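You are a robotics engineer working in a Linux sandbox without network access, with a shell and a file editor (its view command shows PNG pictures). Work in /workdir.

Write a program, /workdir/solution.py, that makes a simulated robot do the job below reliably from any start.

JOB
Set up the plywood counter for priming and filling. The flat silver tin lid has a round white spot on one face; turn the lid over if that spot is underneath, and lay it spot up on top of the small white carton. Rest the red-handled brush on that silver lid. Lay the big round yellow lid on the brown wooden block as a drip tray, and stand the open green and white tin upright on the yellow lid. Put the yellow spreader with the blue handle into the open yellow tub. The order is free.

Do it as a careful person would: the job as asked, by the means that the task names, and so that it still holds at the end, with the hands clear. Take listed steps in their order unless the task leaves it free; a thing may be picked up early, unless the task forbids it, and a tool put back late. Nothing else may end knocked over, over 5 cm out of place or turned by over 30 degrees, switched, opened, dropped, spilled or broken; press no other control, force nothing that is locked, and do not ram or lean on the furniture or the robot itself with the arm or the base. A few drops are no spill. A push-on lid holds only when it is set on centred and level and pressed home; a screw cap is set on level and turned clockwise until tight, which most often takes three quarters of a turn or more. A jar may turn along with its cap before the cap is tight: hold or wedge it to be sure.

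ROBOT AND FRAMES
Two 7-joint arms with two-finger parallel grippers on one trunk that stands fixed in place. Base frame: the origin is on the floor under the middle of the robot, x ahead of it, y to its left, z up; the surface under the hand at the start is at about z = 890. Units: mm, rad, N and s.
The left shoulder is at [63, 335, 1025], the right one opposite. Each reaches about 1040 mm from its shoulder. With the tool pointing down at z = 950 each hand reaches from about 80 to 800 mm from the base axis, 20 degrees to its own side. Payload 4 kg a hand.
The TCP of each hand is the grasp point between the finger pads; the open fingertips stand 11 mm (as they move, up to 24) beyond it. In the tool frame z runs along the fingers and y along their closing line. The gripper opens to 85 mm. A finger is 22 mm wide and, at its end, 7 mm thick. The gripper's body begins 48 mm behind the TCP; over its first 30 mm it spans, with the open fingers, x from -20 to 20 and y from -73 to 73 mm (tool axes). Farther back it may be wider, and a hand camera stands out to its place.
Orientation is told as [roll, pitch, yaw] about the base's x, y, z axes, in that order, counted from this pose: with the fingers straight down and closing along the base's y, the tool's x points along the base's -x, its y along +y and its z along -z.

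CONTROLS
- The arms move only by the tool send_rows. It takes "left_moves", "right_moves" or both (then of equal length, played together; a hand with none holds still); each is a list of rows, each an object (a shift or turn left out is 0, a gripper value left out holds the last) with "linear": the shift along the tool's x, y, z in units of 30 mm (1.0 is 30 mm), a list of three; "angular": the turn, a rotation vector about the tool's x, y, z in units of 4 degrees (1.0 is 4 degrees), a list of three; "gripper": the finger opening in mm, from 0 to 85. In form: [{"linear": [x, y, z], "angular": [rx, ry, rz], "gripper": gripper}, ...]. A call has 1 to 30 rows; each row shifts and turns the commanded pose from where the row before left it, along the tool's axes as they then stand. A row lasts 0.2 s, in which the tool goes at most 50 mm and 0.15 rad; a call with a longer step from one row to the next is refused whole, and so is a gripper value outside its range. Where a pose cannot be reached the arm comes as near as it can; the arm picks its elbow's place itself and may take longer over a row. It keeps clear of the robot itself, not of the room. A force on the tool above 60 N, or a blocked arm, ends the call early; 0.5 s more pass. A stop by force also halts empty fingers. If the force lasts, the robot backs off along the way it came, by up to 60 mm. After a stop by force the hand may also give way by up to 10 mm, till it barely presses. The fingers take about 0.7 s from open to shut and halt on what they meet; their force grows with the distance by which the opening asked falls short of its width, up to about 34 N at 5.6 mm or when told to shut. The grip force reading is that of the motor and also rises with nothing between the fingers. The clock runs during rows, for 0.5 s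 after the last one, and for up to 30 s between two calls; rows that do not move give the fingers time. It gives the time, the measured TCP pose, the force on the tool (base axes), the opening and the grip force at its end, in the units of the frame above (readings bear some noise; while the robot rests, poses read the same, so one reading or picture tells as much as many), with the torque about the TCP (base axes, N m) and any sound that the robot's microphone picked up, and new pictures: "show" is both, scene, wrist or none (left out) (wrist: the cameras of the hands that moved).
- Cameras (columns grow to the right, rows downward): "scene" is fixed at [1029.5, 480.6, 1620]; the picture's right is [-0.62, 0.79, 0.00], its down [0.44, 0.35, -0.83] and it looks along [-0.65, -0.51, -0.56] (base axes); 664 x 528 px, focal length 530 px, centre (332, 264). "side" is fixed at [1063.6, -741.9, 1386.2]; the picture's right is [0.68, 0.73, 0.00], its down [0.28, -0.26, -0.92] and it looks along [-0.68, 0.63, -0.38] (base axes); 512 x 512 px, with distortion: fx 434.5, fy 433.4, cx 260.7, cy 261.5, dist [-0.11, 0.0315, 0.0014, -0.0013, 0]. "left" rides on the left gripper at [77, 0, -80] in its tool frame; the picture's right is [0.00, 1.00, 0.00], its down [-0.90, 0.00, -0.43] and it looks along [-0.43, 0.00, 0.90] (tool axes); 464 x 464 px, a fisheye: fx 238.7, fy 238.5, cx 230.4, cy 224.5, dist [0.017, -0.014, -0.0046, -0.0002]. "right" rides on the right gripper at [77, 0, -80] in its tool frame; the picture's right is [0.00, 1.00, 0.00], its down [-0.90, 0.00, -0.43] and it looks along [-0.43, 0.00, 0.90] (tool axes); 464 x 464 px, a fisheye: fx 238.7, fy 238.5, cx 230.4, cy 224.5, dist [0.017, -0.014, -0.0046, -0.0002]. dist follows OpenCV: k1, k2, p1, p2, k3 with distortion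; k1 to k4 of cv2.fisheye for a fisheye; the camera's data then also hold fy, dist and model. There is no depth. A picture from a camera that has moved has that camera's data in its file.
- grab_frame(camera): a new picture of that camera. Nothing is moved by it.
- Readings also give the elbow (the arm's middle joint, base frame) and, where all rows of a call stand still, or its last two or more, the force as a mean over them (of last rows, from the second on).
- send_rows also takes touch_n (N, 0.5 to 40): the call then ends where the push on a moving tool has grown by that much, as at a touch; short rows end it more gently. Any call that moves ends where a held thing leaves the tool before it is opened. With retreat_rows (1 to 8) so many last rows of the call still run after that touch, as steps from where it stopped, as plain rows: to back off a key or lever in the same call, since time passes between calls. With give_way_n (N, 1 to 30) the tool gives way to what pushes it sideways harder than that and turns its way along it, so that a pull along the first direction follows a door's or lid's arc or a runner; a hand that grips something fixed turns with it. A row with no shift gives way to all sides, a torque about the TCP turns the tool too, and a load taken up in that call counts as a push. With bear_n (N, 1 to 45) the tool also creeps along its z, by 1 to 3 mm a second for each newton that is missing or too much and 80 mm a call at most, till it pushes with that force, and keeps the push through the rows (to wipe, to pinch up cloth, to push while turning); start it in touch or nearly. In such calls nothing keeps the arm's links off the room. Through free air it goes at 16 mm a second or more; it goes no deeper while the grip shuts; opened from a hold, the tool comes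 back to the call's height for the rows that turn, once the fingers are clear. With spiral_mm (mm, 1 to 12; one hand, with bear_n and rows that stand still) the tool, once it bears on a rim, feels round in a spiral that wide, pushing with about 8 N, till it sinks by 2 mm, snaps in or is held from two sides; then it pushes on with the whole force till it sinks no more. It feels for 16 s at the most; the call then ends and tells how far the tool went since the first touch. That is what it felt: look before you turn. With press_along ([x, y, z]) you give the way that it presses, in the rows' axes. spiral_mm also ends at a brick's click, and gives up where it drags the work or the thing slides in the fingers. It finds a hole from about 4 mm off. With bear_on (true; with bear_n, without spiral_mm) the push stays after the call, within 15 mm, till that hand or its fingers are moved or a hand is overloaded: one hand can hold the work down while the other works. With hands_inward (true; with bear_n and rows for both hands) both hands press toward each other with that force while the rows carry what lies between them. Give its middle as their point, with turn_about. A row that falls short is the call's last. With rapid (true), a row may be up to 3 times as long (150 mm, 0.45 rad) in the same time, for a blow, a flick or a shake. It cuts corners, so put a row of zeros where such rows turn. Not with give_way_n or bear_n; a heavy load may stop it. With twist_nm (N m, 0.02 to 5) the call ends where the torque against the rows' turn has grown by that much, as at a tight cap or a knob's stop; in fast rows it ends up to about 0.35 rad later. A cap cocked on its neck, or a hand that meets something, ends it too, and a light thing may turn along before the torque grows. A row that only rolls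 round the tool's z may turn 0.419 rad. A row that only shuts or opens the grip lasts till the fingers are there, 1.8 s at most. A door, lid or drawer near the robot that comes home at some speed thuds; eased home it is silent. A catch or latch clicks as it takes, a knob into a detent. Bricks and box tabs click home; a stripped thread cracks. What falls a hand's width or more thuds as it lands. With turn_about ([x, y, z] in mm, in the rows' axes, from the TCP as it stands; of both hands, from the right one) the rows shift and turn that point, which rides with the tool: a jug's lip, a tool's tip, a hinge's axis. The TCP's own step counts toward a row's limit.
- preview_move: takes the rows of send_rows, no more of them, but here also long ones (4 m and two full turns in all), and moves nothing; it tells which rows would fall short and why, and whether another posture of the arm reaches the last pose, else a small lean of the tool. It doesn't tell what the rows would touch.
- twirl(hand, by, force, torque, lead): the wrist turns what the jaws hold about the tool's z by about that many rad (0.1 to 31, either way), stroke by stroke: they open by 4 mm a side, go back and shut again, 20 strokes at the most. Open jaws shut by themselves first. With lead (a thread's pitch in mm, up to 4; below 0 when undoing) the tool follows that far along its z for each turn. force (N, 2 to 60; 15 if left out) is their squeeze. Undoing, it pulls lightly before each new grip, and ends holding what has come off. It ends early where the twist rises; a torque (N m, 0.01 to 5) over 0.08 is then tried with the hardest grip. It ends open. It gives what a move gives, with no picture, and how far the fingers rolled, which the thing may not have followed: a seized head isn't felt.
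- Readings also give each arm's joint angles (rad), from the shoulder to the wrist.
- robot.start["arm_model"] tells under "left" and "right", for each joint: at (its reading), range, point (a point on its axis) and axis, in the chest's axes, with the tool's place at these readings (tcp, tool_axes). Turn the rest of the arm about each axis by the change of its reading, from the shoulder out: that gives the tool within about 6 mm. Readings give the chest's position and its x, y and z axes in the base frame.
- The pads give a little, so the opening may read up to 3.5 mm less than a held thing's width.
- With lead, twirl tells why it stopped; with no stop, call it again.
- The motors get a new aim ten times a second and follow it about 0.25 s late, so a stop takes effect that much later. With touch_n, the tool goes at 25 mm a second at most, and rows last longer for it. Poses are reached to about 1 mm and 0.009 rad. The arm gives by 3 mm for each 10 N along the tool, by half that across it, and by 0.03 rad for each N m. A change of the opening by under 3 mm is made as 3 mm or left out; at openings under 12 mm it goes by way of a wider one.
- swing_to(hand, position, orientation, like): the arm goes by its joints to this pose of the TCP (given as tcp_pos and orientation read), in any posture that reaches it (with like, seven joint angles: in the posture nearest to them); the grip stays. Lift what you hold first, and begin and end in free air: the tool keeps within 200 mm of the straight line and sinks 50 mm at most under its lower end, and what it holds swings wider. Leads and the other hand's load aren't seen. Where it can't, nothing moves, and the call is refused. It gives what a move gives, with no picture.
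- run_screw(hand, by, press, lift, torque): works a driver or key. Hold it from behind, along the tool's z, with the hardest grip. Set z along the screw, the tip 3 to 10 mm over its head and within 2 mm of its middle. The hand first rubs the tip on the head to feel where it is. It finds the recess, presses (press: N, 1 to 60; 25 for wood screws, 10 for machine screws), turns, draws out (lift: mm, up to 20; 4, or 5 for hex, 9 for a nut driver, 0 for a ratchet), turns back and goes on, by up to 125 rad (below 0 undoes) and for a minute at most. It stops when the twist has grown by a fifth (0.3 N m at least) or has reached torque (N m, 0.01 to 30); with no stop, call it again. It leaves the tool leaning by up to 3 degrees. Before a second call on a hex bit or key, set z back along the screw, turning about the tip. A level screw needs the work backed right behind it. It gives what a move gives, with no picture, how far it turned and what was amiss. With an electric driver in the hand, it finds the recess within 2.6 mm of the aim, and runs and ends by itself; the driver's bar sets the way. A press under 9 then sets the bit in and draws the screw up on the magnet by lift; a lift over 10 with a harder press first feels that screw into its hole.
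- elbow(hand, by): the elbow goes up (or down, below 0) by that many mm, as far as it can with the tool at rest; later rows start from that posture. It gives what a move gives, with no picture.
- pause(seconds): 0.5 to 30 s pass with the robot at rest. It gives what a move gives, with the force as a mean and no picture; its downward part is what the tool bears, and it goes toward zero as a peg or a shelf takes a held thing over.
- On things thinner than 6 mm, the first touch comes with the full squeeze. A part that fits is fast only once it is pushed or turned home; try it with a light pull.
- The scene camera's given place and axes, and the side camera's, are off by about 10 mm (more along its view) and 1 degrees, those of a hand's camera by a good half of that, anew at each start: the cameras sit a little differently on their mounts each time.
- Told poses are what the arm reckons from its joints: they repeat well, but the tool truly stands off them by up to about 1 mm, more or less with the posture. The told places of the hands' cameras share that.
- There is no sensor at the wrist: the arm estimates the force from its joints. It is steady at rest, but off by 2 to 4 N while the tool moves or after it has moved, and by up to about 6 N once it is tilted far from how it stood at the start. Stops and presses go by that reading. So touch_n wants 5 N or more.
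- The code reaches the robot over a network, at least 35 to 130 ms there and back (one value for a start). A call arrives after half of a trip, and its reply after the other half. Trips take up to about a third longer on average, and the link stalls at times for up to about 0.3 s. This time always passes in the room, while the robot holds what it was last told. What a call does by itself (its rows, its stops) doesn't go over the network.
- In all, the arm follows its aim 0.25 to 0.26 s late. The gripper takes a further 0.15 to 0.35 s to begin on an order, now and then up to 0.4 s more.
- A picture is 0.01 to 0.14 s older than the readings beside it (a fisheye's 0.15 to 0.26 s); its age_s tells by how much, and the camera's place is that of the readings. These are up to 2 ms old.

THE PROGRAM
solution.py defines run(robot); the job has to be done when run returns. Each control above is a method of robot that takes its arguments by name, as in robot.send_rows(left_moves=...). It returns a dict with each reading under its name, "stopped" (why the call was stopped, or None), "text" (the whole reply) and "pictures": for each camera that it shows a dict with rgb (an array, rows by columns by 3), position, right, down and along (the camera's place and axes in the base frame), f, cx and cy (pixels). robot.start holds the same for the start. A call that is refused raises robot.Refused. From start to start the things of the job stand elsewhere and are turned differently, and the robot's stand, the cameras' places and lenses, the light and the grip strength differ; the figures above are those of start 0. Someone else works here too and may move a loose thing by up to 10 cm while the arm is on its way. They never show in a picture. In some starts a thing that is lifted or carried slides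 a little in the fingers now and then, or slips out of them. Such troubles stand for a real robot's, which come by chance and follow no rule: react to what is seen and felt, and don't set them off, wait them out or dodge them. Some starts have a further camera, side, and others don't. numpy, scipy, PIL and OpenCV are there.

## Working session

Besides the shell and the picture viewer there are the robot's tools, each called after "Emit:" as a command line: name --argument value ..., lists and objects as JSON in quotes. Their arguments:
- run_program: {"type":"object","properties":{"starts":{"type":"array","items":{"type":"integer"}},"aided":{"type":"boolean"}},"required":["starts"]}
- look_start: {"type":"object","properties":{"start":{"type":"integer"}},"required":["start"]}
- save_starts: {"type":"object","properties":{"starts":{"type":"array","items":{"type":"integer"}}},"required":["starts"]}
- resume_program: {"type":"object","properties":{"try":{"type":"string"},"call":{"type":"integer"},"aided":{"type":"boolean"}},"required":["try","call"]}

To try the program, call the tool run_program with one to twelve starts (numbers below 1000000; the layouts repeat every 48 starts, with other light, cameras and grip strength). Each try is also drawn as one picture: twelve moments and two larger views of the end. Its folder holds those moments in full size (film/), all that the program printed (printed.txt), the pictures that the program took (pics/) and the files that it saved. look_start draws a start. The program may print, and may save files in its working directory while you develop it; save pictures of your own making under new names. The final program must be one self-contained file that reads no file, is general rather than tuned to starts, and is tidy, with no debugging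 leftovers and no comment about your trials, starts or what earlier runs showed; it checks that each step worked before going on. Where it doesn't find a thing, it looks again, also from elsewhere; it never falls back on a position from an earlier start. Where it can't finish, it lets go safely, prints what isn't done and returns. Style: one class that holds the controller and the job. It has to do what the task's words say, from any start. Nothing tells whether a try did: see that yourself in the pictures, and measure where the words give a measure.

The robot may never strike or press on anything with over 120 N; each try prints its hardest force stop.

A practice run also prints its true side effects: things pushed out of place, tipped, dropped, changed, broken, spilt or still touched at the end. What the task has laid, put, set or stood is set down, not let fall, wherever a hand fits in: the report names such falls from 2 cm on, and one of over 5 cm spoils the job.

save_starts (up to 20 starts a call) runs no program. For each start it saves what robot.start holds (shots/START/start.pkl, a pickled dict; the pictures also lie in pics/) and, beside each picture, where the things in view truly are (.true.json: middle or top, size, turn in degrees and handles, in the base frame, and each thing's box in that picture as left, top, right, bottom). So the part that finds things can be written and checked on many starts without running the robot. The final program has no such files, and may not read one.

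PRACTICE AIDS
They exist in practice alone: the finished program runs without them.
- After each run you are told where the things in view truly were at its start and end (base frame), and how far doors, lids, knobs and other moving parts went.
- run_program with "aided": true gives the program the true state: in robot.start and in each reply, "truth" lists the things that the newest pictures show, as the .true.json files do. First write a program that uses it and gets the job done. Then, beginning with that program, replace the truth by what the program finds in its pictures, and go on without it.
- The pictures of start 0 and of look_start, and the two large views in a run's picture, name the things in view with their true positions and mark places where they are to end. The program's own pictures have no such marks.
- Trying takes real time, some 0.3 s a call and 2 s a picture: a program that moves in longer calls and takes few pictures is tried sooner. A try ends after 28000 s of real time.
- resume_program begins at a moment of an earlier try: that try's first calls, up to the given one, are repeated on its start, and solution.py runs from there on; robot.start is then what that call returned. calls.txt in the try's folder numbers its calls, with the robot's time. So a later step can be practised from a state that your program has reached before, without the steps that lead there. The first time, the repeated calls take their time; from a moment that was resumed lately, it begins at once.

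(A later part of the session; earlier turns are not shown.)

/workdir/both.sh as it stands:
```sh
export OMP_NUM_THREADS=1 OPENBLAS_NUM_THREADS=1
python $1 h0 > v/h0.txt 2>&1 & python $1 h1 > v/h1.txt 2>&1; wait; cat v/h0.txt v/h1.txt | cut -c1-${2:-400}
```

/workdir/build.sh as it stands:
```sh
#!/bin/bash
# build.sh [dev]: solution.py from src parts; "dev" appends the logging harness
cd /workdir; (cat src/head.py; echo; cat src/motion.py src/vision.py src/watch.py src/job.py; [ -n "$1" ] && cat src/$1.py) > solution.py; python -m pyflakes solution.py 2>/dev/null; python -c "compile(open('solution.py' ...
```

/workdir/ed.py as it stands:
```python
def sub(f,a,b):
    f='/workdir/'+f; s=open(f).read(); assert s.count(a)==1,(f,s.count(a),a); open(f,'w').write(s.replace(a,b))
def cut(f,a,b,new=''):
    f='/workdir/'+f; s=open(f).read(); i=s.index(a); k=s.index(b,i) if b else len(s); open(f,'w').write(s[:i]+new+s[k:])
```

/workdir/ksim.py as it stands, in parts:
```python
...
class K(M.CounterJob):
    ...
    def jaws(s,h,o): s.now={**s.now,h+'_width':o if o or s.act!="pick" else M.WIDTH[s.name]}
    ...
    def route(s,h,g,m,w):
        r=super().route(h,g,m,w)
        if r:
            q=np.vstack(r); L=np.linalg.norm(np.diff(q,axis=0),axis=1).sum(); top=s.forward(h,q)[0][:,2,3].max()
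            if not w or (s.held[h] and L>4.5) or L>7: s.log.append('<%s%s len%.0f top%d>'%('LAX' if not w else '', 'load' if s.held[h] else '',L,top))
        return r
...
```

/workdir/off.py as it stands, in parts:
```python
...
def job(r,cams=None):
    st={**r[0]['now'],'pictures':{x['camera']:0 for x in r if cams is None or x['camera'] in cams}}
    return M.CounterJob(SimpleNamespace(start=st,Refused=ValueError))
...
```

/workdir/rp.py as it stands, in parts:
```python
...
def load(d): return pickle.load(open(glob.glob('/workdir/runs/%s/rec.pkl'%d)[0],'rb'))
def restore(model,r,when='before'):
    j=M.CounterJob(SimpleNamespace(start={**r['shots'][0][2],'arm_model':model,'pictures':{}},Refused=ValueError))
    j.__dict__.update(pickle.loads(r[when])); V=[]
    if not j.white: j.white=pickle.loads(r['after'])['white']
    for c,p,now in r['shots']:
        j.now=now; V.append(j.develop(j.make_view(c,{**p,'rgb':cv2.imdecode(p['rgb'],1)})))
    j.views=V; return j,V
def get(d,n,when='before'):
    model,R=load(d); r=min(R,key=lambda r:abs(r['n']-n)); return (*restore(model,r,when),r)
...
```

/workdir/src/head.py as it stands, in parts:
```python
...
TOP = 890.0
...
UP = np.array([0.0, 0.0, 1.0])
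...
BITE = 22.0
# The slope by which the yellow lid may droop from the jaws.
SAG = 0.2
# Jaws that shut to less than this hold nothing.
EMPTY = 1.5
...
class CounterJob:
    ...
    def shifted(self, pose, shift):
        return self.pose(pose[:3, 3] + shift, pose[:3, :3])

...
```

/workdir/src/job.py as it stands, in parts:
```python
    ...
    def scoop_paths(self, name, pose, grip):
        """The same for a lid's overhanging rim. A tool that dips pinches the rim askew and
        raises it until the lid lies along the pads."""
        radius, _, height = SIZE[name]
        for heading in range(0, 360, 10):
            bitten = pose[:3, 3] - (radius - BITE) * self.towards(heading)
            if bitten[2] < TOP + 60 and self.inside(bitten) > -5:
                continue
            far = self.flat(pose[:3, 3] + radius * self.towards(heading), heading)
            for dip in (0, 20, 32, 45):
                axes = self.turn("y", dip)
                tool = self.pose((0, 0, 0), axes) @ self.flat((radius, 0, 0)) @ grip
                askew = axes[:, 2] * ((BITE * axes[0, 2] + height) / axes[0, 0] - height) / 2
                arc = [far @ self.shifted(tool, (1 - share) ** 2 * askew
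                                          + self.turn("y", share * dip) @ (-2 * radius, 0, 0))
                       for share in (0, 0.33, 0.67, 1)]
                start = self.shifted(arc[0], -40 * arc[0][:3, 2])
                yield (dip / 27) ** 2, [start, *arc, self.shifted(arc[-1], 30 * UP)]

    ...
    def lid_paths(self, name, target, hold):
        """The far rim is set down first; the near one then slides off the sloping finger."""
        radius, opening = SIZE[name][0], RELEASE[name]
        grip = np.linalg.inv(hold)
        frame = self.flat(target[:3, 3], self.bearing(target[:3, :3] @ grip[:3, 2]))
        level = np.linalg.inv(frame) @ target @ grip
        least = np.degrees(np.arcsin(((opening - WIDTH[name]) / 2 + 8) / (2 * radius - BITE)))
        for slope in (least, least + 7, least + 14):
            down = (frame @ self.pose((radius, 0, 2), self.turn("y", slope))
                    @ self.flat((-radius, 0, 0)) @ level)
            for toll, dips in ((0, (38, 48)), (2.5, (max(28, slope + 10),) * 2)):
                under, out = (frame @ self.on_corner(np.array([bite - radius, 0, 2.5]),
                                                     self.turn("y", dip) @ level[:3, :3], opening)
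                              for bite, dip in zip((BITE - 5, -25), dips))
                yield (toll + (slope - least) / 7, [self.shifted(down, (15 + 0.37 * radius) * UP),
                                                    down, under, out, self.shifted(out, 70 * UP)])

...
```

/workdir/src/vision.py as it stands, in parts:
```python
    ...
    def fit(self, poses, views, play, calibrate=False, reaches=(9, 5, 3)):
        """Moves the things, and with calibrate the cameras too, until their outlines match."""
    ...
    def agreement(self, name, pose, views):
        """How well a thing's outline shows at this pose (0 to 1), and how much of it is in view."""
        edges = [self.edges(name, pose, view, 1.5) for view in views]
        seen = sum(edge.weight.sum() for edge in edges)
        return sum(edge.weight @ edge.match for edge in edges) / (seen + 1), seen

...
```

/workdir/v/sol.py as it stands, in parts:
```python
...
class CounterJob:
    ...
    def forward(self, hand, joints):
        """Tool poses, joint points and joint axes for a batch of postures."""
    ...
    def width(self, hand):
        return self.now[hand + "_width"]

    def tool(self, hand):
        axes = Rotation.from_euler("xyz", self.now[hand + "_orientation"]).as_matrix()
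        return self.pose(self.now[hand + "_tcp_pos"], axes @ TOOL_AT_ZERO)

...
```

```bash
cd /workdir && cat > x5.py <<'EOF'
from rp import *
from scipy.spatial.transform import Rotation
files=sorted(glob.glob('/workdir/runs/0[1-4]*/rec.pkl'))
for f in files:
    d=f.split('/')[-2]
    if d<'016': continue
    model,R=load(d)
    for r in R:
        b=pickle.loads(r['before'])
        for hand,l in b['held'].items():
            if l and l.name==sys.argv[1] and r['kind']=='look':
                j,V=restore(model,r,'before'); tool=j.tool(hand); nom=tool@l.hold; o=[]
                for play,reaches in (((15,15,10,6,6,6),(9,5,3)),((15,15,10,10,15,6),(16,12,9,5,3))):
                    p=j.fit({l.name:nom},V,play,reaches=reaches)[l.name]
                    rv=Rotation.from_matrix(nom[:3,:3].T@p[:3,:3]).as_rotvec(True)
                    bite=(np.linalg.inv(p)@tool)[:3,3]-(np.linalg.inv(nom)@tool)[:3,3]
                    o.append('roll %5.1f droop %5.1f tilt %4.1f bite %s a %.2f'%(rv[0],rv[1],np.degrees(np.arccos(abs(p[2,2]))),bite.round(),j.agreement(l.name,p,V)[0]))
                print(d,r['n'],len(V),'w %.1f nom %4.1f'%(j.width(hand),np.degrees(np.arccos(abs(nom[2,2])))),'|',' | '.join(o),'true',r['truth'].get(l.name,{}).get('tilt'),flush=True)
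EOF
export OMP_NUM_THREADS=1 OPENBLAS_NUM_THREADS=1; python x5.py "yellow lid"
```

```text
016_start15 75 4 w 20.0 nom  7.0 | roll   1.0 droop   2.9 tilt 10.0 bite [ 0. -2. -1.] a 0.70 | roll   1.0 droop   3.1 tilt 10.2 bite [ 0. -1. -1.] a 0.70 true 10
016_start24 80 4 w 19.6 nom 13.8 | roll   1.5 droop   7.2 tilt 21.0 bite [4. 1. 1.] a 0.58 | roll   1.6 droop   7.1 tilt 21.0 bite [4. 1. 1.] a 0.58 true 22
016_start4 99 4 w 20.0 nom 14.1 | roll  -0.4 droop   6.2 tilt 20.3 bite [-1. -2. -5.] a 0.64 | roll  -0.3 droop   6.1 tilt 20.2 bite [-2. -4. -4.] a 0.65 true 20
016_start9 79 4 w 20.1 nom 13.9 | roll   1.4 droop   5.6 tilt 19.5 bite [ 4. -1. -1.] a 0.69 | roll   1.4 droop   5.6 tilt 19.6 bite [ 4.  1. -1.] a 0.68 true 19
017_start13 78 4 w 20.0 nom 13.9 | roll   1.4 droop   4.8 tilt 18.8 bite [ 4.  1. -2.] a 0.72 | roll   1.4 droop   5.2 tilt 19.2 bite [ 4. -1. -3.] a 0.72 true 18
017_start17 98 4 w 20.4 nom 14.0 | roll   0.3 droop   2.9 tilt 16.9 bite [-3. -0. -3.] a 0.67 | roll   0.3 droop   2.8 tilt 16.8 bite [-2. -2. -3.] a 0.67 true 16
017_start27 449 4 w 19.6 nom 14.1 | roll   1.6 droop   5.5 tilt 19.6 bite [ 2.  5. -2.] a 0.67 | roll   1.6 droop   5.5 tilt 19.7 bite [ 2.  5. -2.] a 0.67 true 19
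017_start34 87 4 w 20.0 nom 14.0 | roll   1.1 droop   5.9 tilt 20.0 bite [-2. -1. -0.] a 0.55 | roll   1.0 droop   6.0 tilt 20.0 bite [-2. -1. -0.] a 0.56 true 20
017_start39 76 4 w 19.9 nom  7.0 | roll   1.6 droop   4.1 tilt 11.3 bite [ 4.  2. -1.] a 0.66 | roll   1.5 droop   4.2 tilt 11.4 bite [ 4.  1. -1.] a 0.66 true 10
017_start8 77 4 w 20.0 nom 14.1 | roll   2.7 droop   7.3 tilt 21.6 bite [ 2.  3. -1.] a 0.55 | roll   2.6 droop   7.4 tilt 21.7 bite [ 2.  3. -1.] a 0.53 true 21
018_start155 73 4 w 20.0 nom 14.0 | roll   1.3 droop   4.0 tilt 18.1 bite [ 2. -1.  0.] a 0.61 | roll   1.3 droop   4.1 tilt 18.1 bite [ 1. -3. -0.] a 0.60 true 18
018_start156 76 4 w 20.0 nom 14.0 | roll   2.3 droop   2.8 tilt 16.9 bite [ -1. -11.  -1.] a 0.47 | roll   2.4 droop   3.0 tilt 17.1 bite [ -0. -10.  -1.] a 0.47 true 18
018_start158 79 4 w 19.6 nom 21.0 | roll   3.4 droop   7.7 tilt 28.9 bite [8. 2. 1.] a 0.59 | roll   3.9 droop   9.7 tilt 31.0 bite [ 7.  6. -0.] a 0.55 true 29
018_start163 78 4 w 20.4 nom 14.1 | roll   1.5 droop   2.5 tilt 16.6 bite [-4.  2.  0.] a 0.54 | roll   1.7 droop   2.7 tilt 16.9 bite [-4.  2. -0.] a 0.54 true 17
018_start166 80 4 w 20.0 nom 13.8 | roll   1.5 droop   4.6 tilt 18.5 bite [ 6. -1. -3.] a 0.70 | roll   1.3 droop   4.7 tilt 18.5 bite [ 6. -0. -3.] a 0.71 true 17
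018_start171 125 4 w 20.0 nom 14.0 | roll   1.4 droop   4.7 tilt 18.8 bite [-1.  1. -1.] a 0.48 | roll   1.5 droop   4.9 tilt 19.0 bite [-0.  3. -1.] a 0.50 true None
018_start173 74 4 w 20.1 nom 13.8 | roll   1.1 droop   4.5 tilt 18.4 bite [ 3. -3. -1.] a 0.65 | roll   1.2 droop   4.5 tilt 18.3 bite [ 3. -3. -0.] a 0.65 true 18
018_start174 75 4 w 20.4 nom 14.0 | roll   1.4 droop   3.3 tilt 17.4 bite [ 1. -0. -2.] a 0.55 | roll   1.6 droop   3.9 tilt 18.0 bite [ 0.  0. -2.] a 0.55 true 16
018_start175 74 4 w 20.0 nom 13.8 | roll   1.7 droop   4.9 tilt 18.8 bite [ 2. -3.  0.] a 0.53 | roll   1.6 droop   4.8 tilt 18.7 bite [2. 0. 0.] a 0.53 true 18
022_start149 84 4 w 19.7 nom 13.9 | roll   1.4 droop   4.8 tilt 18.8 bite [ 6.  2. -2.] a 0.60 | roll   1.3 droop   4.9 tilt 18.9 bite [ 6.  4. -2.] a 0.60 true 18
022_start160 146 4 w 20.4 nom 14.1 | roll   1.4 droop   1.3 tilt 15.5 bite [-6. -1. -0.] a 0.58 | roll   1.3 droop   1.1 tilt 15.2 bite [-7. -2.  0.] a 0.57 true 16
022_start176 77 4 w 20.0 nom 14.0 | roll   1.9 droop   8.7 tilt 22.8 bite [ 2.  5. -2.] a 0.65 | roll   2.1 droop   8.6 tilt 22.7 bite [ 2.  6. -1.] a 0.65 true 20
022_start177 75 4 w 20.0 nom  7.1 | roll   1.0 droop   4.3 tilt 11.5 bite [ 0.  1. -1.] a 0.55 | roll   0.9 droop   4.5 tilt 11.7 bite [ 0.  1. -0.] a 0.56 true 12
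022_start180 74 4 w 20.0 nom 14.1 | roll   1.6 droop   4.1 tilt 18.2 bite [ 3. -3. -1.] a 0.64 | roll   1.5 droop   4.2 tilt 18.4 bite [ 3. -5. -1.] a 0.65 true 18
022_start181 70 4 w 20.5 nom 14.1 | roll   1.3 droop   2.6 tilt 16.7 bite [-4. -3.  0.] a 0.69 | roll   1.2 droop   2.6 tilt 16.7 bite [-4. -3.  0.] a 0.69 true 17
022_start187 94 4 w 19.2 nom 14.0 | roll  -0.0 droop  11.8 tilt 25.8 bite [ 8. -2. -2.] a 0.67 | roll   0.2 droop  11.8 tilt 25.8 bite [ 8. -2. -2.] a 0.67 true 26
022_start188 76 4 w 20.4 nom 14.1 | roll   1.3 droop   3.2 tilt 17.3 bite [2. 4. 0.] a 0.57 | roll   1.5 droop   3.3 tilt 17.5 bite [2. 6. 0.] a 0.57 true 17
022_start189 69 4 w 19.9 nom 14.1 | roll   1.5 droop   5.9 tilt 20.0 bite [ 3. -7. -1.] a 0.66 | roll   1.6 droop   6.5 tilt 20.6 bite [ 3. -4. -1.] a 0.67 true 20
022_start190 77 4 w 20.0 nom 13.8 | roll   4.0 droop  13.5 tilt 27.6 bite [ 2. -3.  0.] a 0.65 | roll   4.0 droop  13.6 tilt 27.6 bite [ 2. -4.  0.] a 0.65 true 28
022_start191 73 4 w 20.1 nom 20.9 | roll   0.7 droop   6.2 tilt 27.1 bite [ 1. -5. -2.] a 0.66 | roll   0.7 droop   5.9 tilt 26.8 bite [ 2. -5. -2.] a 0.63 true 26
023_start156 72 4 w 20.0 nom 14.0 | roll   1.6 droop   2.8 tilt 16.8 bite [ -0. -10.  -1.] a 0.46 | roll   1.8 droop   2.7 tilt 16.8 bite [ 0. -9. -1.] a 0.46 true 18
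023_start189 81 4 w 19.9 nom 14.1 | roll   1.6 droop   7.3 tilt 21.5 bite [ 3. -4. -1.] a 0.66 | roll   1.7 droop   7.2 tilt 21.4 bite [ 3. -3. -1.] a 0.67 true 21
023_start190 72 4 w 20.0 nom 14.1 | roll   2.3 droop   5.5 tilt 19.7 bite [ 4. -0. -2.] a 0.66 | roll   2.5 droop   5.7 tilt 20.0 bite [ 4. -0. -2.] a 0.66 true 18
023_start192 80 4 w 19.5 nom 14.1 | roll   0.5 droop   6.4 tilt 20.5 bite [-1.  1. -2.] a 0.65 | roll   0.4 droop   6.4 tilt 20.5 bite [-1.  0. -2.] a 0.65 true 21
023_start196 69 4 w 20.0 nom 14.2 | roll  -0.3 droop   3.5 tilt 17.7 bite [-3.  0. -0.] a 0.57 | roll  -0.2 droop   3.3 tilt 17.5 bite [-3.  0. -0.] a 0.58 true 21
023_start197 108 4 w 20.0 nom 14.1 | roll   1.2 droop   3.4 tilt 17.5 bite [ 2.  3. -2.] a 0.71 | roll   1.4 droop   3.6 tilt 17.7 bite [ 2.  2. -2.] a 0.71 true 17
023_start219 187 4 w 20.3 nom 21.1 | roll  -0.3 droop   3.4 tilt 24.5 bite [ 0.  3. -1.] a 0.61 | roll  -0.3 droop   3.4 tilt 24.5 bite [ 0.  5. -1.] a 0.61 true 24
023_start226 78 4 w 19.7 nom 14.2 | roll   1.7 droop   6.6 tilt 20.9 bite [ 8. -1. -1.] a 0.73 | roll   1.6 droop   6.6 tilt 20.9 bite [ 9.  3. -1.] a 0.72 true 21
023_start235 89 4 w 20.0 nom 14.0 | roll   0.3 droop   5.7 tilt 19.7 bite [-1.  3. -1.] a 0.67 | roll   0.5 droop   6.2 tilt 20.3 bite [-0.  4. -1.] a 0.65 true 20
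030_start240 79 4 w 19.5 nom 14.3 | roll   1.0 droop   8.1 tilt 22.4 bite [ 0.  6. -1.] a 0.64 | roll   0.9 droop   8.1 tilt 22.5 bite [ 0.  5. -1.] a 0.65 true 23
030_start244 93 4 w 20.1 nom 14.3 | roll   0.2 droop   4.9 tilt 19.2 bite [-1.  3. -2.] a 0.69 | roll   0.5 droop   5.5 tilt 19.8 bite [-1.  7. -2.] a 0.70 true None
030_start248 73 4 w 20.3 nom 14.0 | roll   0.9 droop   4.2 tilt 18.3 bite [ 1. -5. -3.] a 0.73 | roll   0.9 droop   4.3 tilt 18.3 bite [ 1. -5. -3.] a 0.73 true 17
030_start249 76 4 w 20.4 nom 13.9 | roll   2.9 droop   3.3 tilt 17.4 bite [1. 2. 0.] a 0.60 | roll   3.1 droop   3.7 tilt 17.8 bite [1. 2. 0.] a 0.60 true 16
030_start253 91 4 w 19.7 nom 14.0 | roll   1.8 droop   6.7 tilt 20.7 bite [ 3. -0. -2.] a 0.66 | roll   2.0 droop   6.8 tilt 21.0 bite [ 3.  6. -2.] a 0.66 true 21
030_start255 78 4 w 19.6 nom 21.1 | roll   0.3 droop   8.4 tilt 29.5 bite [ 5.  6. -2.] a 0.67 | roll   0.5 droop   8.9 tilt 30.1 bite [ 5.  5. -3.] a 0.68 true 30
030_start257 94 4 w 20.7 nom 13.9 | roll   0.7 droop   2.7 tilt 16.6 bite [-1. -1. -3.] a 0.65 | roll   0.7 droop   2.8 tilt 16.7 bite [-1. -1. -3.] a 0.65 true 15
030_start264 78 4 w 20.0 nom 13.9 | roll  -1.6 droop   4.1 tilt 18.1 bite [-1.  1.  1.] a 0.64 | roll  -2.3 droop   4.2 tilt 18.4 bite [-1. -0.  1.] a 0.62 true 17
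030_start267 100 4 w 20.1 nom 21.1 | roll   1.3 droop   5.2 tilt 26.4 bite [ 4.  4. -1.] a 0.55 | roll   1.3 droop   5.4 tilt 26.5 bite [ 4.  3. -1.] a 0.54 true None
030_start274 86 4 w 20.0 nom 13.7 | roll   0.6 droop   5.3 tilt 19.0 bite [ 4. -3.  0.] a 0.66 | roll   0.6 droop   5.3 tilt 19.0 bite [ 4. -1.  0.] a 0.66 true 20
030_start279 75 4 w 20.0 nom 14.1 | roll   2.1 droop   4.7 tilt 18.9 bite [ 1. -5.  0.] a 0.59 | roll   2.3 droop   5.0 tilt 19.1 bite [ 1. -8. -0.] a 0.59 true 20
030_start283 88 4 w 19.9 nom 14.1 | roll  -0.7 droop   7.8 tilt 21.9 bite [-1. -6. -1.] a 0.58 | roll  -0.7 droop   7.9 tilt 22.0 bite [-2. -5. -1.] a 0.58 true 23
034_start288 114 4 w 19.5 nom 14.2 | roll   0.6 droop   6.4 tilt 20.6 bite [-1. -1. -3.] a 0.64 | roll   1.8 droop   8.0 tilt 22.2 bite [-1. -0. -2.] a 0.62 true None
034_start289 71 4 w 20.5 nom 14.2 | roll   1.3 droop   3.5 tilt 17.7 bite [ 4. -0. -2.] a 0.70 | roll   1.2 droop   3.6 tilt 17.8 bite [ 4. -1. -2.] a 0.70 true None
034_start290 69 4 w 20.3 nom 14.2 | roll   2.3 droop   1.3 tilt 15.7 bite [-0.  8. -0.] a 0.65 | roll   2.2 droop   1.2 tilt 15.6 bite [-0.  8. -0.] a 0.66 true None
034_start291 75 4 w 20.4 nom 14.0 | roll   1.6 droop   2.2 tilt 16.3 bite [-3. -0. -1.] a 0.53 | roll   1.5 droop   1.9 tilt 16.0 bite [-3. -0. -0.] a 0.53 true None
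034_start292 89 4 w 19.9 nom 14.1 | roll   0.2 droop   3.9 tilt 17.9 bite [-1. -1. -2.] a 0.63 | roll   0.3 droop   4.2 tilt 18.3 bite [-1. -2. -2.] a 0.63 true None
034_start295 76 4 w 19.5 nom 14.1 | roll   0.3 droop   6.4 tilt 20.5 bite [0. 1. 1.] a 0.65 | roll   0.6 droop   6.6 tilt 20.7 bite [0. 1. 1.] a 0.65 true None
034_start296 75 4 w 19.9 nom 14.1 | roll   1.5 droop   7.7 tilt 21.8 bite [ 3.  3. -1.] a 0.64 | roll   1.9 droop   6.2 tilt 20.4 bite [3. 3. 0.] a 0.72 true None
034_start297 74 4 w 19.6 nom 14.2 | roll  -0.7 droop   7.6 tilt 21.8 bite [ 1.  6. -1.] a 0.64 | roll  -0.8 droop   7.6 tilt 21.8 bite [ 1.  3. -1.] a 0.64 true None
034_start299 74 4 w 20.1 nom 13.9 | roll   3.2 droop   9.1 tilt 23.3 bite [ 1.  4. -1.] a 0.62 | roll   3.3 droop   9.3 tilt 23.5 bite [ 1.  5. -1.] a 0.61 true None
034_start300 72 4 w 19.6 nom 14.1 | roll   1.7 droop   6.0 tilt 20.2 bite [5. 4. 0.] a 0.62 | roll   1.9 droop   6.1 tilt 20.3 bite [ 4.  4. -0.] a 0.62 true None
034_start301 362 4 w 20.9 nom 14.0 | roll   0.7 droop   2.3 tilt 16.3 bite [-7.  2. -3.] a 0.61 | roll   0.7 droop   2.4 tilt 16.4 bite [-7.  4. -3.] a 0.62 true None
034_start302 73 4 w 20.0 nom 14.0 | roll   1.9 droop   5.0 tilt 19.1 bite [ 5. -2. -1.] a 0.57 | roll   1.8 droop   5.1 tilt 19.1 bite [ 5. -3. -1.] a 0.58 true None
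035_start303 77 4 w 19.8 nom 20.9 | roll  -1.1 droop   4.7 tilt 25.6 bite [ 1.  3. -3.] a 0.48 | roll  -0.7 droop   5.2 tilt 26.1 bite [ 1.  3. -3.] a 0.48 true None
035_start305 99 4 w 19.6 nom 14.0 | roll   0.2 droop   7.9 tilt 21.9 bite [-4. -4. -4.] a 0.70 | roll   0.2 droop   7.8 tilt 21.9 bite [-4. -5. -4.] a 0.70 true None
035_start307 77 4 w 20.4 nom 13.9 | roll   1.4 droop   2.9 tilt 16.9 bite [ 1.  4. -2.] a 0.69 | roll   1.5 droop   3.0 tilt 17.1 bite [ 1.  3. -2.] a 0.68 true None
035_start310 75 4 w 20.5 nom 13.9 | roll   1.8 droop   0.2 tilt 14.3 bite [-0.  1. -0.] a 0.53 | roll   1.7 droop  -0.1 tilt 14.0 bite [-0.  2.  1.] a 0.53 true None
035_start312 75 4 w 20.0 nom 13.8 | roll   0.5 droop   0.1 tilt 13.9 bite [ 2. -2.  1.] a 0.41 | roll   0.6 droop   0.5 tilt 14.3 bite [ 2. -3.  1.] a 0.43 true None
035_start315 98 4 w 20.0 nom 21.0 | roll   0.1 droop   5.4 tilt 26.3 bite [ 1.  3. -0.] a 0.65 | roll   0.2 droop   5.4 tilt 26.3 bite [ 1.  3. -0.] a 0.65 true None
035_start317 76 4 w 20.1 nom 14.0 | roll   1.6 droop   3.9 tilt 17.9 bite [ 4. -7.  0.] a 0.60 | roll   1.4 droop   4.4 tilt 18.4 bite [ 4. -9. -1.] a 0.60 true None
035_start318 78 4 w 19.5 nom 14.0 | roll   3.2 droop   5.4 tilt 19.6 bite [ 3. -7.  0.] a 0.65 | roll   3.2 droop   5.5 tilt 19.8 bite [ 3. -3.  0.] a 0.65 true None
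035_start319 77 4 w 20.4 nom 13.8 | roll   0.5 droop   4.1 tilt 17.9 bite [-1. -1. -1.] a 0.65 | roll   0.5 droop   4.4 tilt 18.2 bite [-1. -6. -1.] a 0.65 true None
035_start320 76 4 w 20.4 nom 14.2 | roll   2.2 droop   4.8 tilt 19.1 bite [ 1.  1. -2.] a 0.60 | roll   2.1 droop   4.8 tilt 19.1 bite [ 2. -1. -2.] a 0.60 true None
035_start321 108 4 w 19.2 nom 13.9 | roll   5.1 droop  11.2 tilt 25.7 bite [ 1. 21.  1.] a 0.59 | roll   5.8 droop  19.1 tilt 33.5 bite [ 0. 13. -2.] a 0.70 true None
035_start322 115 4 w 20.0 nom 14.1 | roll   0.1 droop   4.8 tilt 18.9 bite [-1.  2.  0.] a 0.67 | roll   0.3 droop   5.0 tilt 19.1 bite [-2.  1. -0.] a 0.68 true None
```

```bash
cd /workdir && export OMP_NUM_THREADS=1 OPENBLAS_NUM_THREADS=1; cat ksim.py; python x5.py "silver lid" | awk '{print $1,$2,$5,$7,"|",$10,$12,"|",$(NF-2)}' | sort -k7,7g | awk 'NR<=4 || NR%10==0 {print} {l[NR]=$0} END{for(i=NR-6;i<=NR;i++)print l[i]}'
```

```text
"""kinematic dry run of the planner on the recorded layouts (no physics, no pictures)"""
from off import *
import sys,pickle
from scipy.spatial.transform import Rotation
from v6 import state
TOP,UP,SIZE=M.TOP,M.UP,M.SIZE
VERB=os.environ.get('V')
class K(M.CounterJob):
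    def setq(s,h,q):
        T=s.forward(h,q)[0][0]; s.now={**s.now,h+'_joint angles':list(q),h+'_tcp_pos':T[:3,3],h+'_orientation':Rotation.from_matrix(T[:3,:3]@M.TOOL_AT_ZERO).as_euler('xyz')}
    def swing(s,h,q): s.n+=1; s.setq(h,q); return True
    def jaws(s,h,o): s.now={**s.now,h+'_width':o if o or s.act!="pick" else M.WIDTH[s.name]}
    def move(s,h,poses,step=25,**k):
        s.n+=1
        touch=False
        for p in poses:
            touch=s.act=='slide' and 'touch_n' in k
            if touch: p=s.shifted(p,10*UP)
            q=s.joints(h)[None]
            for t in s.between(s.tool(h),p,np.linspace(0,1,8)): q,ok=s.inverse(h,t[None],q)
            s.setq(h,q[0])
            if not ok[0]: s.log.append('SHORT'); return False
        return not touch
    def look(s):
        s.looks+=1
        for h,l in s.held.items():
            if l: s.things[l.name]=s.tool(h)@l.hold
        return []
    def search(s):
        s.log.append('|')
        for h in sorted(M.HANDS,key=s.parked): s.park(h)
    def note(s,a,n,p):
        s.act,s.name=a,n; T=p.poses[1]; d=np.degrees(np.arcsin(-T[2,2]))
        s.log.append('%s%s-%s%.1f/%d%s'%({'slide':'s','nudge':'n','pick':'G','place':'P'}[a],n[:2],p.hand[0],p.cost,d,'ASIDE' if a=='place' and p.note.aside else ''))
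        if VERB: print(a,n,p.hand,'%.1f'%p.cost,T[:3,3].round(),'->',p.poses[-1][:3,3].round(),'hd %d dip %d'%(s.bearing(T[:3,2]),d),p.joints,'t %.0f'%(time.time()-s.t0))
    def slide(s,n,p): s.note('slide',n,p); r=super().slide(n,p); s.act=0; return r
    def nudge(s,n,p): s.note('nudge',n,p); r=super().nudge(n,p); s.act=0; return r
    def pick(s,n,p): s.note('pick',n,p); r=super().pick(n,p); s.act=0; return r
    def place(s,n,p):
        s.note('place',n,p); r=super().place(n,p); s.act=0
        if n=='silver lid': s.spot_up=True
        if n=='tin' and s.tilt('silver lid')>5: s.things['silver lid']=s.flat((*s.at('silver lid')[:2],TOP))
        return r
    def route(s,h,g,m,w):
        r=super().route(h,g,m,w)
        if r:
            q=np.vstack(r); L=np.linalg.norm(np.diff(q,axis=0),axis=1).sum(); top=s.forward(h,q)[0][:,2,3].max()
            if not w or (s.held[h] and L>4.5) or L>7: s.log.append('<%s%s len%.0f top%d>'%('LAX' if not w else '', 'load' if s.held[h] else '',L,top))
        return r
    def go_to(s,p):
        r=super().go_to(p)
        if not r: s.log.append('NOROUTE')
        return r
    def next_step(s,n):
        r=super().next_step(n)
        if r[2] is None: s.log.append('NOPLAN-%s-%s'%(r[0].__name__,r[1][:2]))
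        return r
def make(s):
    f='v/k%d.pkl'%s
    if not os.path.exists(f):
        j,V,T=state(s)
        for n in ('silver lid','spreader','brush'):
            if n in T and T[n]['centre'][2]>800:
                j.things[n]=j.flat((*T[n]['centre'][:2],TOP),T[n]['yaw'])
                if n=='silver lid' and T[n]['tilt']<175:
                    j.things[n]=max((j.fit({n:j.pose((*T[n]['centre'][:2],T[n]['centre'][2]-4),j.aim(h,-70,0))},V,M.LOOSE)[n] for h in range(0,360,60)),key=lambda p:j.agreement(n,p,V)[0])
        j.find_clutter(V); pickle.dump((data.rec(s)[0]['now'],j.things,j.counter,j.clutter),open(f,'wb'))
    now,things,counter,clutter=pickle.load(open(f,'rb'))
    k=K(SimpleNamespace(start={**now,'pictures':{}},Refused=ValueError)); k.things,k.counter,k.clutter=things,counter,clutter
    k.log=[]; k.n=k.looks=k.act=0; k.t0=time.time(); return k
def one(s):
    k=make(s); k.work(); print('%2d'%(s%48),' '.join(k.log),'n%d l%d %.0fs'%(k.n,k.looks,time.time()-k.t0),flush=True)
ALL=sorted({s%48:s for s in data.FILES if s%48 not in (5,6,10,16,20,23,26,38)}.values(),key=lambda s:s%48)
if __name__=='__main__':
    for s in (ALL[int(sys.argv[1][1:])::2] if sys.argv[1][0]=='h' else map(int,sys.argv[1:])): one(s)
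017_start13 292 8.8 13.4 | 2.1 -4.8 | 0.47
034_start288 282 9.2 20.7 | 4.9 -3.6 | 0.44
035_start315 301 9.2 13.4 | -0.6 -3.4 | 0.59
030_start248 295 9.2 13.5 | 1.7 -2.8 | 0.60
035_start305 231 8.8 13.6 | 2.1 -2.3 | 0.49
022_start190 209 8.8 13.4 | 3.9 -1.3 | 0.57
017_start27 580 9.2 13.5 | 4.3 -0.8 | 0.55
022_start188 263 8.8 13.5 | 4.2 -0.3 | 0.55
034_start299 259 9.2 13.3 | -1.5 0.4 | 0.60
030_start267 275 9.2 13.5 | 0.8 0.9 | 0.59
035_start319 276 8.8 13.5 | 2.2 2.3 | 0.63
034_start302 217 8.8 13.7 | 3.9 1.2 | 0.51
023_start156 215 8.8 13.6 | 1.4 1.4 | 0.53
018_start175 233 9.1 13.7 | 1.1 1.8 | 0.61
017_start8 248 8.8 13.7 | -0.7 2.3 | 0.49
030_start264 359 8.8 13.5 | 0.7 2.3 | 0.59
035_start319 276 8.8 13.5 | 2.2 2.3 | 0.63
034_start290 251 8.8 13.3 | 2.3 2.8 | 0.66
```

```bash
cd /workdir && export OMP_NUM_THREADS=1 OPENBLAS_NUM_THREADS=1; cp -r src src_bak5; cat > /tmp/p.py <<'EOF'
from ed import *
sub('src/head.py','''# The slope by which the yellow lid may droop from the jaws.
SAG = 0.2
''','''# The slope by which the yellow lid may droop from the jaws, and how high a lid is held over the
# places where it is taken and laid, so that its far rim stays clear.
SAG = 0.45
HOVER = {"silver lid": 35.0, "yellow lid": 90.0}
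''')
sub('src/job.py','self.shifted(arc[-1], 30 * UP)]','self.shifted(arc[-1], HOVER[name] * UP)]')
sub('src/job.py','''                yield (toll + (slope - least) / 7, [self.shifted(down, (15 + 0.37 * radius) * UP),
                                                    down, under, out, self.shifted(out, 70 * UP)])''','''                yield (toll + (slope - least) / 7, [self.shifted(down, HOVER[name] * UP),
                                                    down, under, out, self.shifted(out, 70 * UP)])''')
sub('ksim.py','''    def route(s,h,g,m,w):
        r=super().route(h,g,m,w)
''','''    def route(s,h,g,margin,wary):
        m,w=margin,wary; r=super().route(h,g,m,w)
        if r and s.held[h] and s.held[h].name=='yellow lid':
            P=s.forward(h,np.vstack(r))[0]@s.held[h].hold; s.log.append('{m%d z%d}'%(m,P[:,2,3].max()-TOP))
''')
EOF
PYTHONPATH=. python /tmp/p.py; cp v/all.txt v/all_old.txt; time sh both.sh ksim.py 330 > v/all.txt; sort -n v/all.txt
```

```text
 0 | sye-l0.5/90 Gye-r4.6/0 {m35 z216} Pye-r4.0/14 Gti-l0.5/89 Pti-l1.8/90 Gsp-r2.1/79 Psp-r4.4/44 ssi-r2.2/90 ssi-r2.3/62 Gsi-l1.2/19 Psi-l3.0/20 Gbr-l1.3/58 Pbr-l3.1/58 | n146 l21 44s
 1 | sye-r0.3/90 Gye-l4.7/45 {m35 z160} Pye-l2.1/14 Gti-l1.9/58 Pti-l0.8/58 Gsp-r1.0/79 Psp-r3.7/64 ssi-l1.3/90 ssi-l0.9/90 Gsi-l1.5/19 Psi-l2.6/13 Gbr-r1.5/70 Pbr-r3.7/70 | n105 l21 38s
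 2 | sye-r0.4/90 Gye-l3.2/32 {m35 z180} Pye-l3.3/14 Gti-l1.2/70 Pti-l0.3/70 Gsp-r10.0/58 Psp-r12.1/58ASIDE Gsp-r0.3/79 Psp-r3.4/44 ssi-l1.3/90 Gsi-l2.4/0 Psi-l3.3/13 Gbr-r0.6/70 Pbr-r3.3/70 | n140 l22 26s
 3 | sye-r0.4/90 Gye-l4.6/32 {m35 z150} Pye-l1.8/14 Gti-l0.9/70 Pti-l0.3/70 Gsp-r1.5/79 Psp-r3.4/44 ssi-l1.3/90 Gsi-l1.7/19 Psi-l2.9/13 Gbr-r0.5/70 Pbr-r2.8/70 | n110 l19 26s
 4 | nsi-r0.4/90 sye-l0.5/90 Gye-l5.6/45 {m35 z159} Pye-l2.4/14 Gti-l1.3/69 Pti-l0.3/70 Gsp-r1.1/90 Psp-r3.4/55 ssi-r1.3/90 ssi-l2.2/74 Gsi-l1.3/19 Psi-l3.4/13 Gbr-r0.8/79 Pbr-r3.5/79 | n140 l23 32s
 7 | sye-r0.4/90 Gye-l2.0/19 {m35 z176} Pye-l2.8/14 Gti-l2.0/57 Pti-l1.6/58 Gsp-r0.9/79 Psp-r3.3/64 ssi-l1.3/90 Gsi-r1.7/19 <load len5 top1126> Psi-r2.1/13 Gbr-l1.0/58 Pbr-l2.6/58 | n133 l19 18s
 8 | sye-l0.6/90 Gye-l3.3/32 {m35 z168} Pye-l3.0/14 Gti-l1.9/58 Pti-l1.8/58 Gsp-r1.2/90 Psp-r3.6/55 ssi-l5.6/49 ssi-l4.5/40 Gsi-l2.0/19 Psi-l2.9/13 Gbr-l1.9/45 Pbr-l2.0/45 | n135 l21 33s
 9 | sye-r0.4/90 Gye-r4.7/19 {m35 z160} Pye-r3.6/14 Gti-l0.5/79 Pti-l1.8/79 Gsp-r10.3/58 Psp-r12.2/58ASIDE Gsp-r1.1/79 Psp-r3.2/44 ssi-l1.6/74 Gsi-l1.6/19 Psi-l2.6/13 Gbr-r0.5/70 Pbr-r2.8/70 | n132 l22 29s
11 | sye-r0.4/90 Gye-l3.7/19 {m35 z170} Pye-l2.1/14 Gti-l0.4/79 Pti-l3.5/79 Gsp-r13.5/45 Psp-r13.1/45ASIDE Gsp-r0.2/79 Psp-r3.3/44 ssi-r1.8/74 Gsi-r2.8/19 Psi-r2.7/13 Gbr-l1.3/45 Pbr-l2.6/45 | n143 l22 30s
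12 | sye-r0.4/90 Gye-r3.6/19 {m35 z185} Pye-r3.1/14 Gti-l3.7/44 Pti-l1.0/45 Gsp-r4.3/70 Psp-r3.5/75 ssi-l1.3/90 Gsi-l1.7/19 Psi-l3.3/13 Gbr-r0.5/70 Pbr-r2.7/70 | n129 l19 20s
13 | sye-l0.5/90 sye-l0.4/90 Gye-l0.6/0 {m35 z163} Pye-l3.4/14 Gti-l3.4/45 Pti-l1.2/45 Gsp-r12.4/79 Psp-r12.3/79ASIDE Gsp-r0.9/90 Psp-r3.1/55 ssi-r3.1/62 ssi-r1.5/62 ssi-r1.2/90 Gsi-l2.9/32 Psi-l2.4/13 Gbr-r0.9/58 Pbr-r2.6/58 | n161 l28 51s
14 | sye-r0.4/90 Gye-r4.6/19 {m35 z174} Pye-r3.4/21 Gti-l2.1/57 Pti-l1.5/58 Gsp-r0.5/90 Psp-r2.9/55 ssi-l1.3/90 Gsi-l1.5/19 Psi-l3.3/13 Gbr-r0.5/70 Pbr-r2.8/70 | n111 l19 28s
15 | sye-r0.4/90 Gye-l3.7/19 {m35 z170} Pye-l4.5/21 Gti-l4.6/35 Pti-l2.8/35 ssp-r2.9/40 Gsp-r0.8/79 Psp-r3.7/44 ssi-l1.4/90 Gsi-l1.6/19 Psi-l2.3/13 Gbr-r0.8/58 Pbr-r3.4/58 | n143 l21 33s
17 | sye-r0.4/90 sye-l0.6/90 Gye-l0.7/0 {m35 z159} Pye-l2.2/14 Gti-l0.5/89 Pti-l3.1/90 Gsp-r0.7/90 Psp-r3.2/55 ssi-l2.6/62 Gsi-l1.3/19 Psi-l3.5/13 Gbr-l1.2/58 Pbr-l2.7/58 | n117 l21 31s
19 | sye-l0.5/90 Gye-l4.0/32 {m35 z151} Pye-l3.2/14 Gti-l2.9/57 Pti-l4.2/58 Gsp-r0.9/70 Psp-r3.6/75 ssi-l1.3/90 Gsi-l3.2/32 Psi-l3.2/13 Gbr-l1.1/70 Pbr-l2.9/70 | n131 l19 21s
22 | sye-r0.4/90 Gye-l3.6/19 {m35 z193} Pye-l3.4/7 Gti-l2.0/57 Pti-l0.3/58 Gsp-r10.1/58 Psp-r12.0/58ASIDE Gsp-r0.2/79 Psp-r3.7/44 Gsi-l1.4/19 <load len7 top1174> Psi-l2.2/13 Gbr-l1.2/58 Pbr-l2.1/58 | n122 l20 27s
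24 | sye-r0.4/90 Gye-l2.7/19 {m35 z161} Pye-l3.5/14 Gti-l4.5/35 <load len5 top1055> Pti-l2.8/35 Gsp-r9.8/70 Psp-r12.4/70ASIDE Gsp-r0.1/79 Psp-r3.6/44 ssi-l1.7/74 Gsi-l1.9/19 Psi-l2.9/13 Gbr-r0.7/58 Pbr-r2.6/58 | n135 l22 35s
27 | nsi-l2.0/49 sye-l0.4/90 sye-l0.4/90 Gye-l2.2/0 {m35 z190} Pye-l4.6/14 Gti-l3.4/44 Pti-l1.5/45 Gsp-r4.4/79 Psp-r3.6/64 ssi-r4.2/49 ssi-r1.6/62 ssi-r2.0/74 Gsi-l2.9/32 Psi-l2.3/13 Gbr-r0.5/70 Pbr-r3.6/70 | n152 l27 49s
29 | sye-r0.4/90 Gye-l2.6/19 {m35 z164} Pye-l3.1/14 Gti-l2.0/58 Pti-l1.5/58 Gsp-l10.5/58 Psp-l12.6/58ASIDE Gsp-r0.7/90 Psp-r2.8/55 ssi-l1.3/90 Gsi-l1.9/19 Psi-l2.9/13 Gbr-r0.5/79 Pbr-r3.4/79 | n131 l22 24s
30 | sye-r0.5/90 Gye-l4.4/32 {m35 z217} Pye-l3.6/14 Gti-l1.1/70 Pti-l3.1/70 Gsp-r0.8/79 Psp-r3.2/64 ssi-l1.5/90 Gsi-l1.6/19 Psi-l2.2/13 Gbr-r0.5/70 Pbr-r3.4/70 | n107 l19 22s
31 | sye-r0.4/90 Gye-l3.6/19 {m35 z163} Pye-l2.3/14 Gti-l3.4/45 Pti-l2.6/45 Gsp-r12.6/45 Psp-r12.7/45ASIDE Gsp-r0.4/90 Psp-r3.2/55 ssi-r1.3/90 Gsi-l2.8/32 <load len5 top1163> Psi-l2.7/13 Gbr-r0.7/70 Pbr-r3.0/70 | n154 l22 32s
32 | sye-r0.4/90 Gye-l3.3/32 {m35 z163} Pye-l2.4/14 Gti-l2.0/58 Pti-l0.8/58 Gsp-r0.9/79 Psp-r3.5/44 ssi-l1.4/90 Gsi-l1.4/19 Psi-l2.3/13 Gbr-l1.3/58 Pbr-l2.5/58 | n114 l19 26s
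33 | sye-r0.4/90 Gye-l2.0/19 {m35 z150} Pye-l1.8/14 Gti-l0.9/69 Pti-l3.7/70 Gsp-r10.2/58 Psp-r12.3/58ASIDE Gsp-r0.3/79 Psp-r3.3/44 ssi-l1.3/90 Gsi-l1.4/19 Psi-l2.5/13 Gbr-r0.6/70 Pbr-r3.3/70 | n121 l22 22s
34 | sye-r0.4/90 Gye-r6.7/19 {m35 z211} Pye-r7.7/14 Gti-l4.9/34 Pti-l3.4/35 Gsp-r11.3/58 Psp-r12.4/58ASIDE Gsp-r0.2/79 Psp-r3.6/44 ssi-r1.7/62 ssi-r1.4/74 Gsi-l1.7/19 Psi-l2.6/13 Gbr-r1.2/45 Pbr-r3.6/45 | n146 l24 43s
36 | sye-r0.4/90 Gye-r3.2/19 {m35 z217} Pye-r3.2/14 Gti-l2.7/58 Pti-l0.5/58 Gsp-r11.8/45 Psp-r12.3/45ASIDE Gsp-r0.3/79 Psp-r3.2/44 ssi-l1.5/74 Gsi-l1.6/19 Psi-l2.7/13 Gbr-l0.7/70 Pbr-l2.0/70 | n137 l22 30s
37 | sye-r0.4/90 Gye-r1.8/19 {m35 z166} Pye-r2.9/14 Gti-l4.4/45 Pti-l1.3/45 Gsp-r0.5/79 Psp-r3.3/44 ssi-l1.4/90 Gsi-l1.6/19 Psi-l2.3/13 Gbr-l2.8/45 Pbr-l2.1/45 | n118 l19 22s
39 | sye-r0.4/90 Gye-l3.2/32 {m35 z185} Pye-l2.9/14 Gti-l2.6/57 Pti-l3.7/58 Gsp-r0.8/79 Psp-r3.1/64 ssi-l2.0/90 ssi-l0.9/90 Gsi-l1.7/19 <load len7 top1164> Psi-l2.6/13 Gbr-r1.6/58 Pbr-r3.4/58 | n148 l21 36s
43 | sye-r0.6/90 Gye-l4.8/0 {m14 z288} <load len7 top1196> Pye-l4.4/14 Gti-l0.9/80 Pti-l3.5/79 Gsp-r2.0/79 Psp-r4.1/44 ssi-l1.5/74 Gsi-l1.5/19 Psi-l3.7/13 Gbr-l1.3/58 Pbr-l2.4/58 | n145 l19 48s
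44 | sye-r0.4/90 Gye-l3.2/32 {m35 z161} Pye-l2.0/14 Gti-l3.5/44 Pti-l2.3/45 Gsp-r10.9/58 Psp-r12.5/58ASIDE Gsp-r0.3/79 Psp-r3.3/44 ssi-l1.3/90 Gsi-l1.5/19 Psi-l2.8/13 Gbr-r0.9/58 Pbr-r3.5/58 | n134 l22 42s
45 | sye-r0.4/90 Gye-l4.7/32 {m35 z160} Pye-l2.1/14 Gti-l0.4/89 Pti-l1.6/90 Gsp-r3.3/90 Psp-r3.5/55 ssi-l1.5/90 Gsi-l1.6/19 Psi-l2.2/13 Gbr-r1.0/70 Pbr-r2.8/70 | n126 l19 34s
46 | sye-r0.3/90 Gye-l3.1/32 {m35 z155} Pye-l1.9/14 Gti-l3.4/45 Pti-l0.7/45 Gsp-r2.5/79 Psp-r3.5/64 ssi-l1.5/90 Gsi-l1.1/19 Psi-l3.3/13 Gbr-r0.5/79 Pbr-r3.3/79 | n112 l19 22s
47 | sye-r0.4/90 Gye-l5.4/45 {m35 z159} Pye-l3.0/14 Gti-l2.0/57 Pti-l1.6/58 Gsp-r0.8/79 Psp-r3.1/64 ssi-l1.2/90 Gsi-l1.6/19 Psi-l2.8/13 Gbr-r0.9/58 Pbr-r2.5/58 | n114 l19 31s
real	8m32.427s
user	16m31.766s
sys	0m4.561s
```

```bash
cd /workdir && ./build.sh dev
```

```text
1642 solution.py
```

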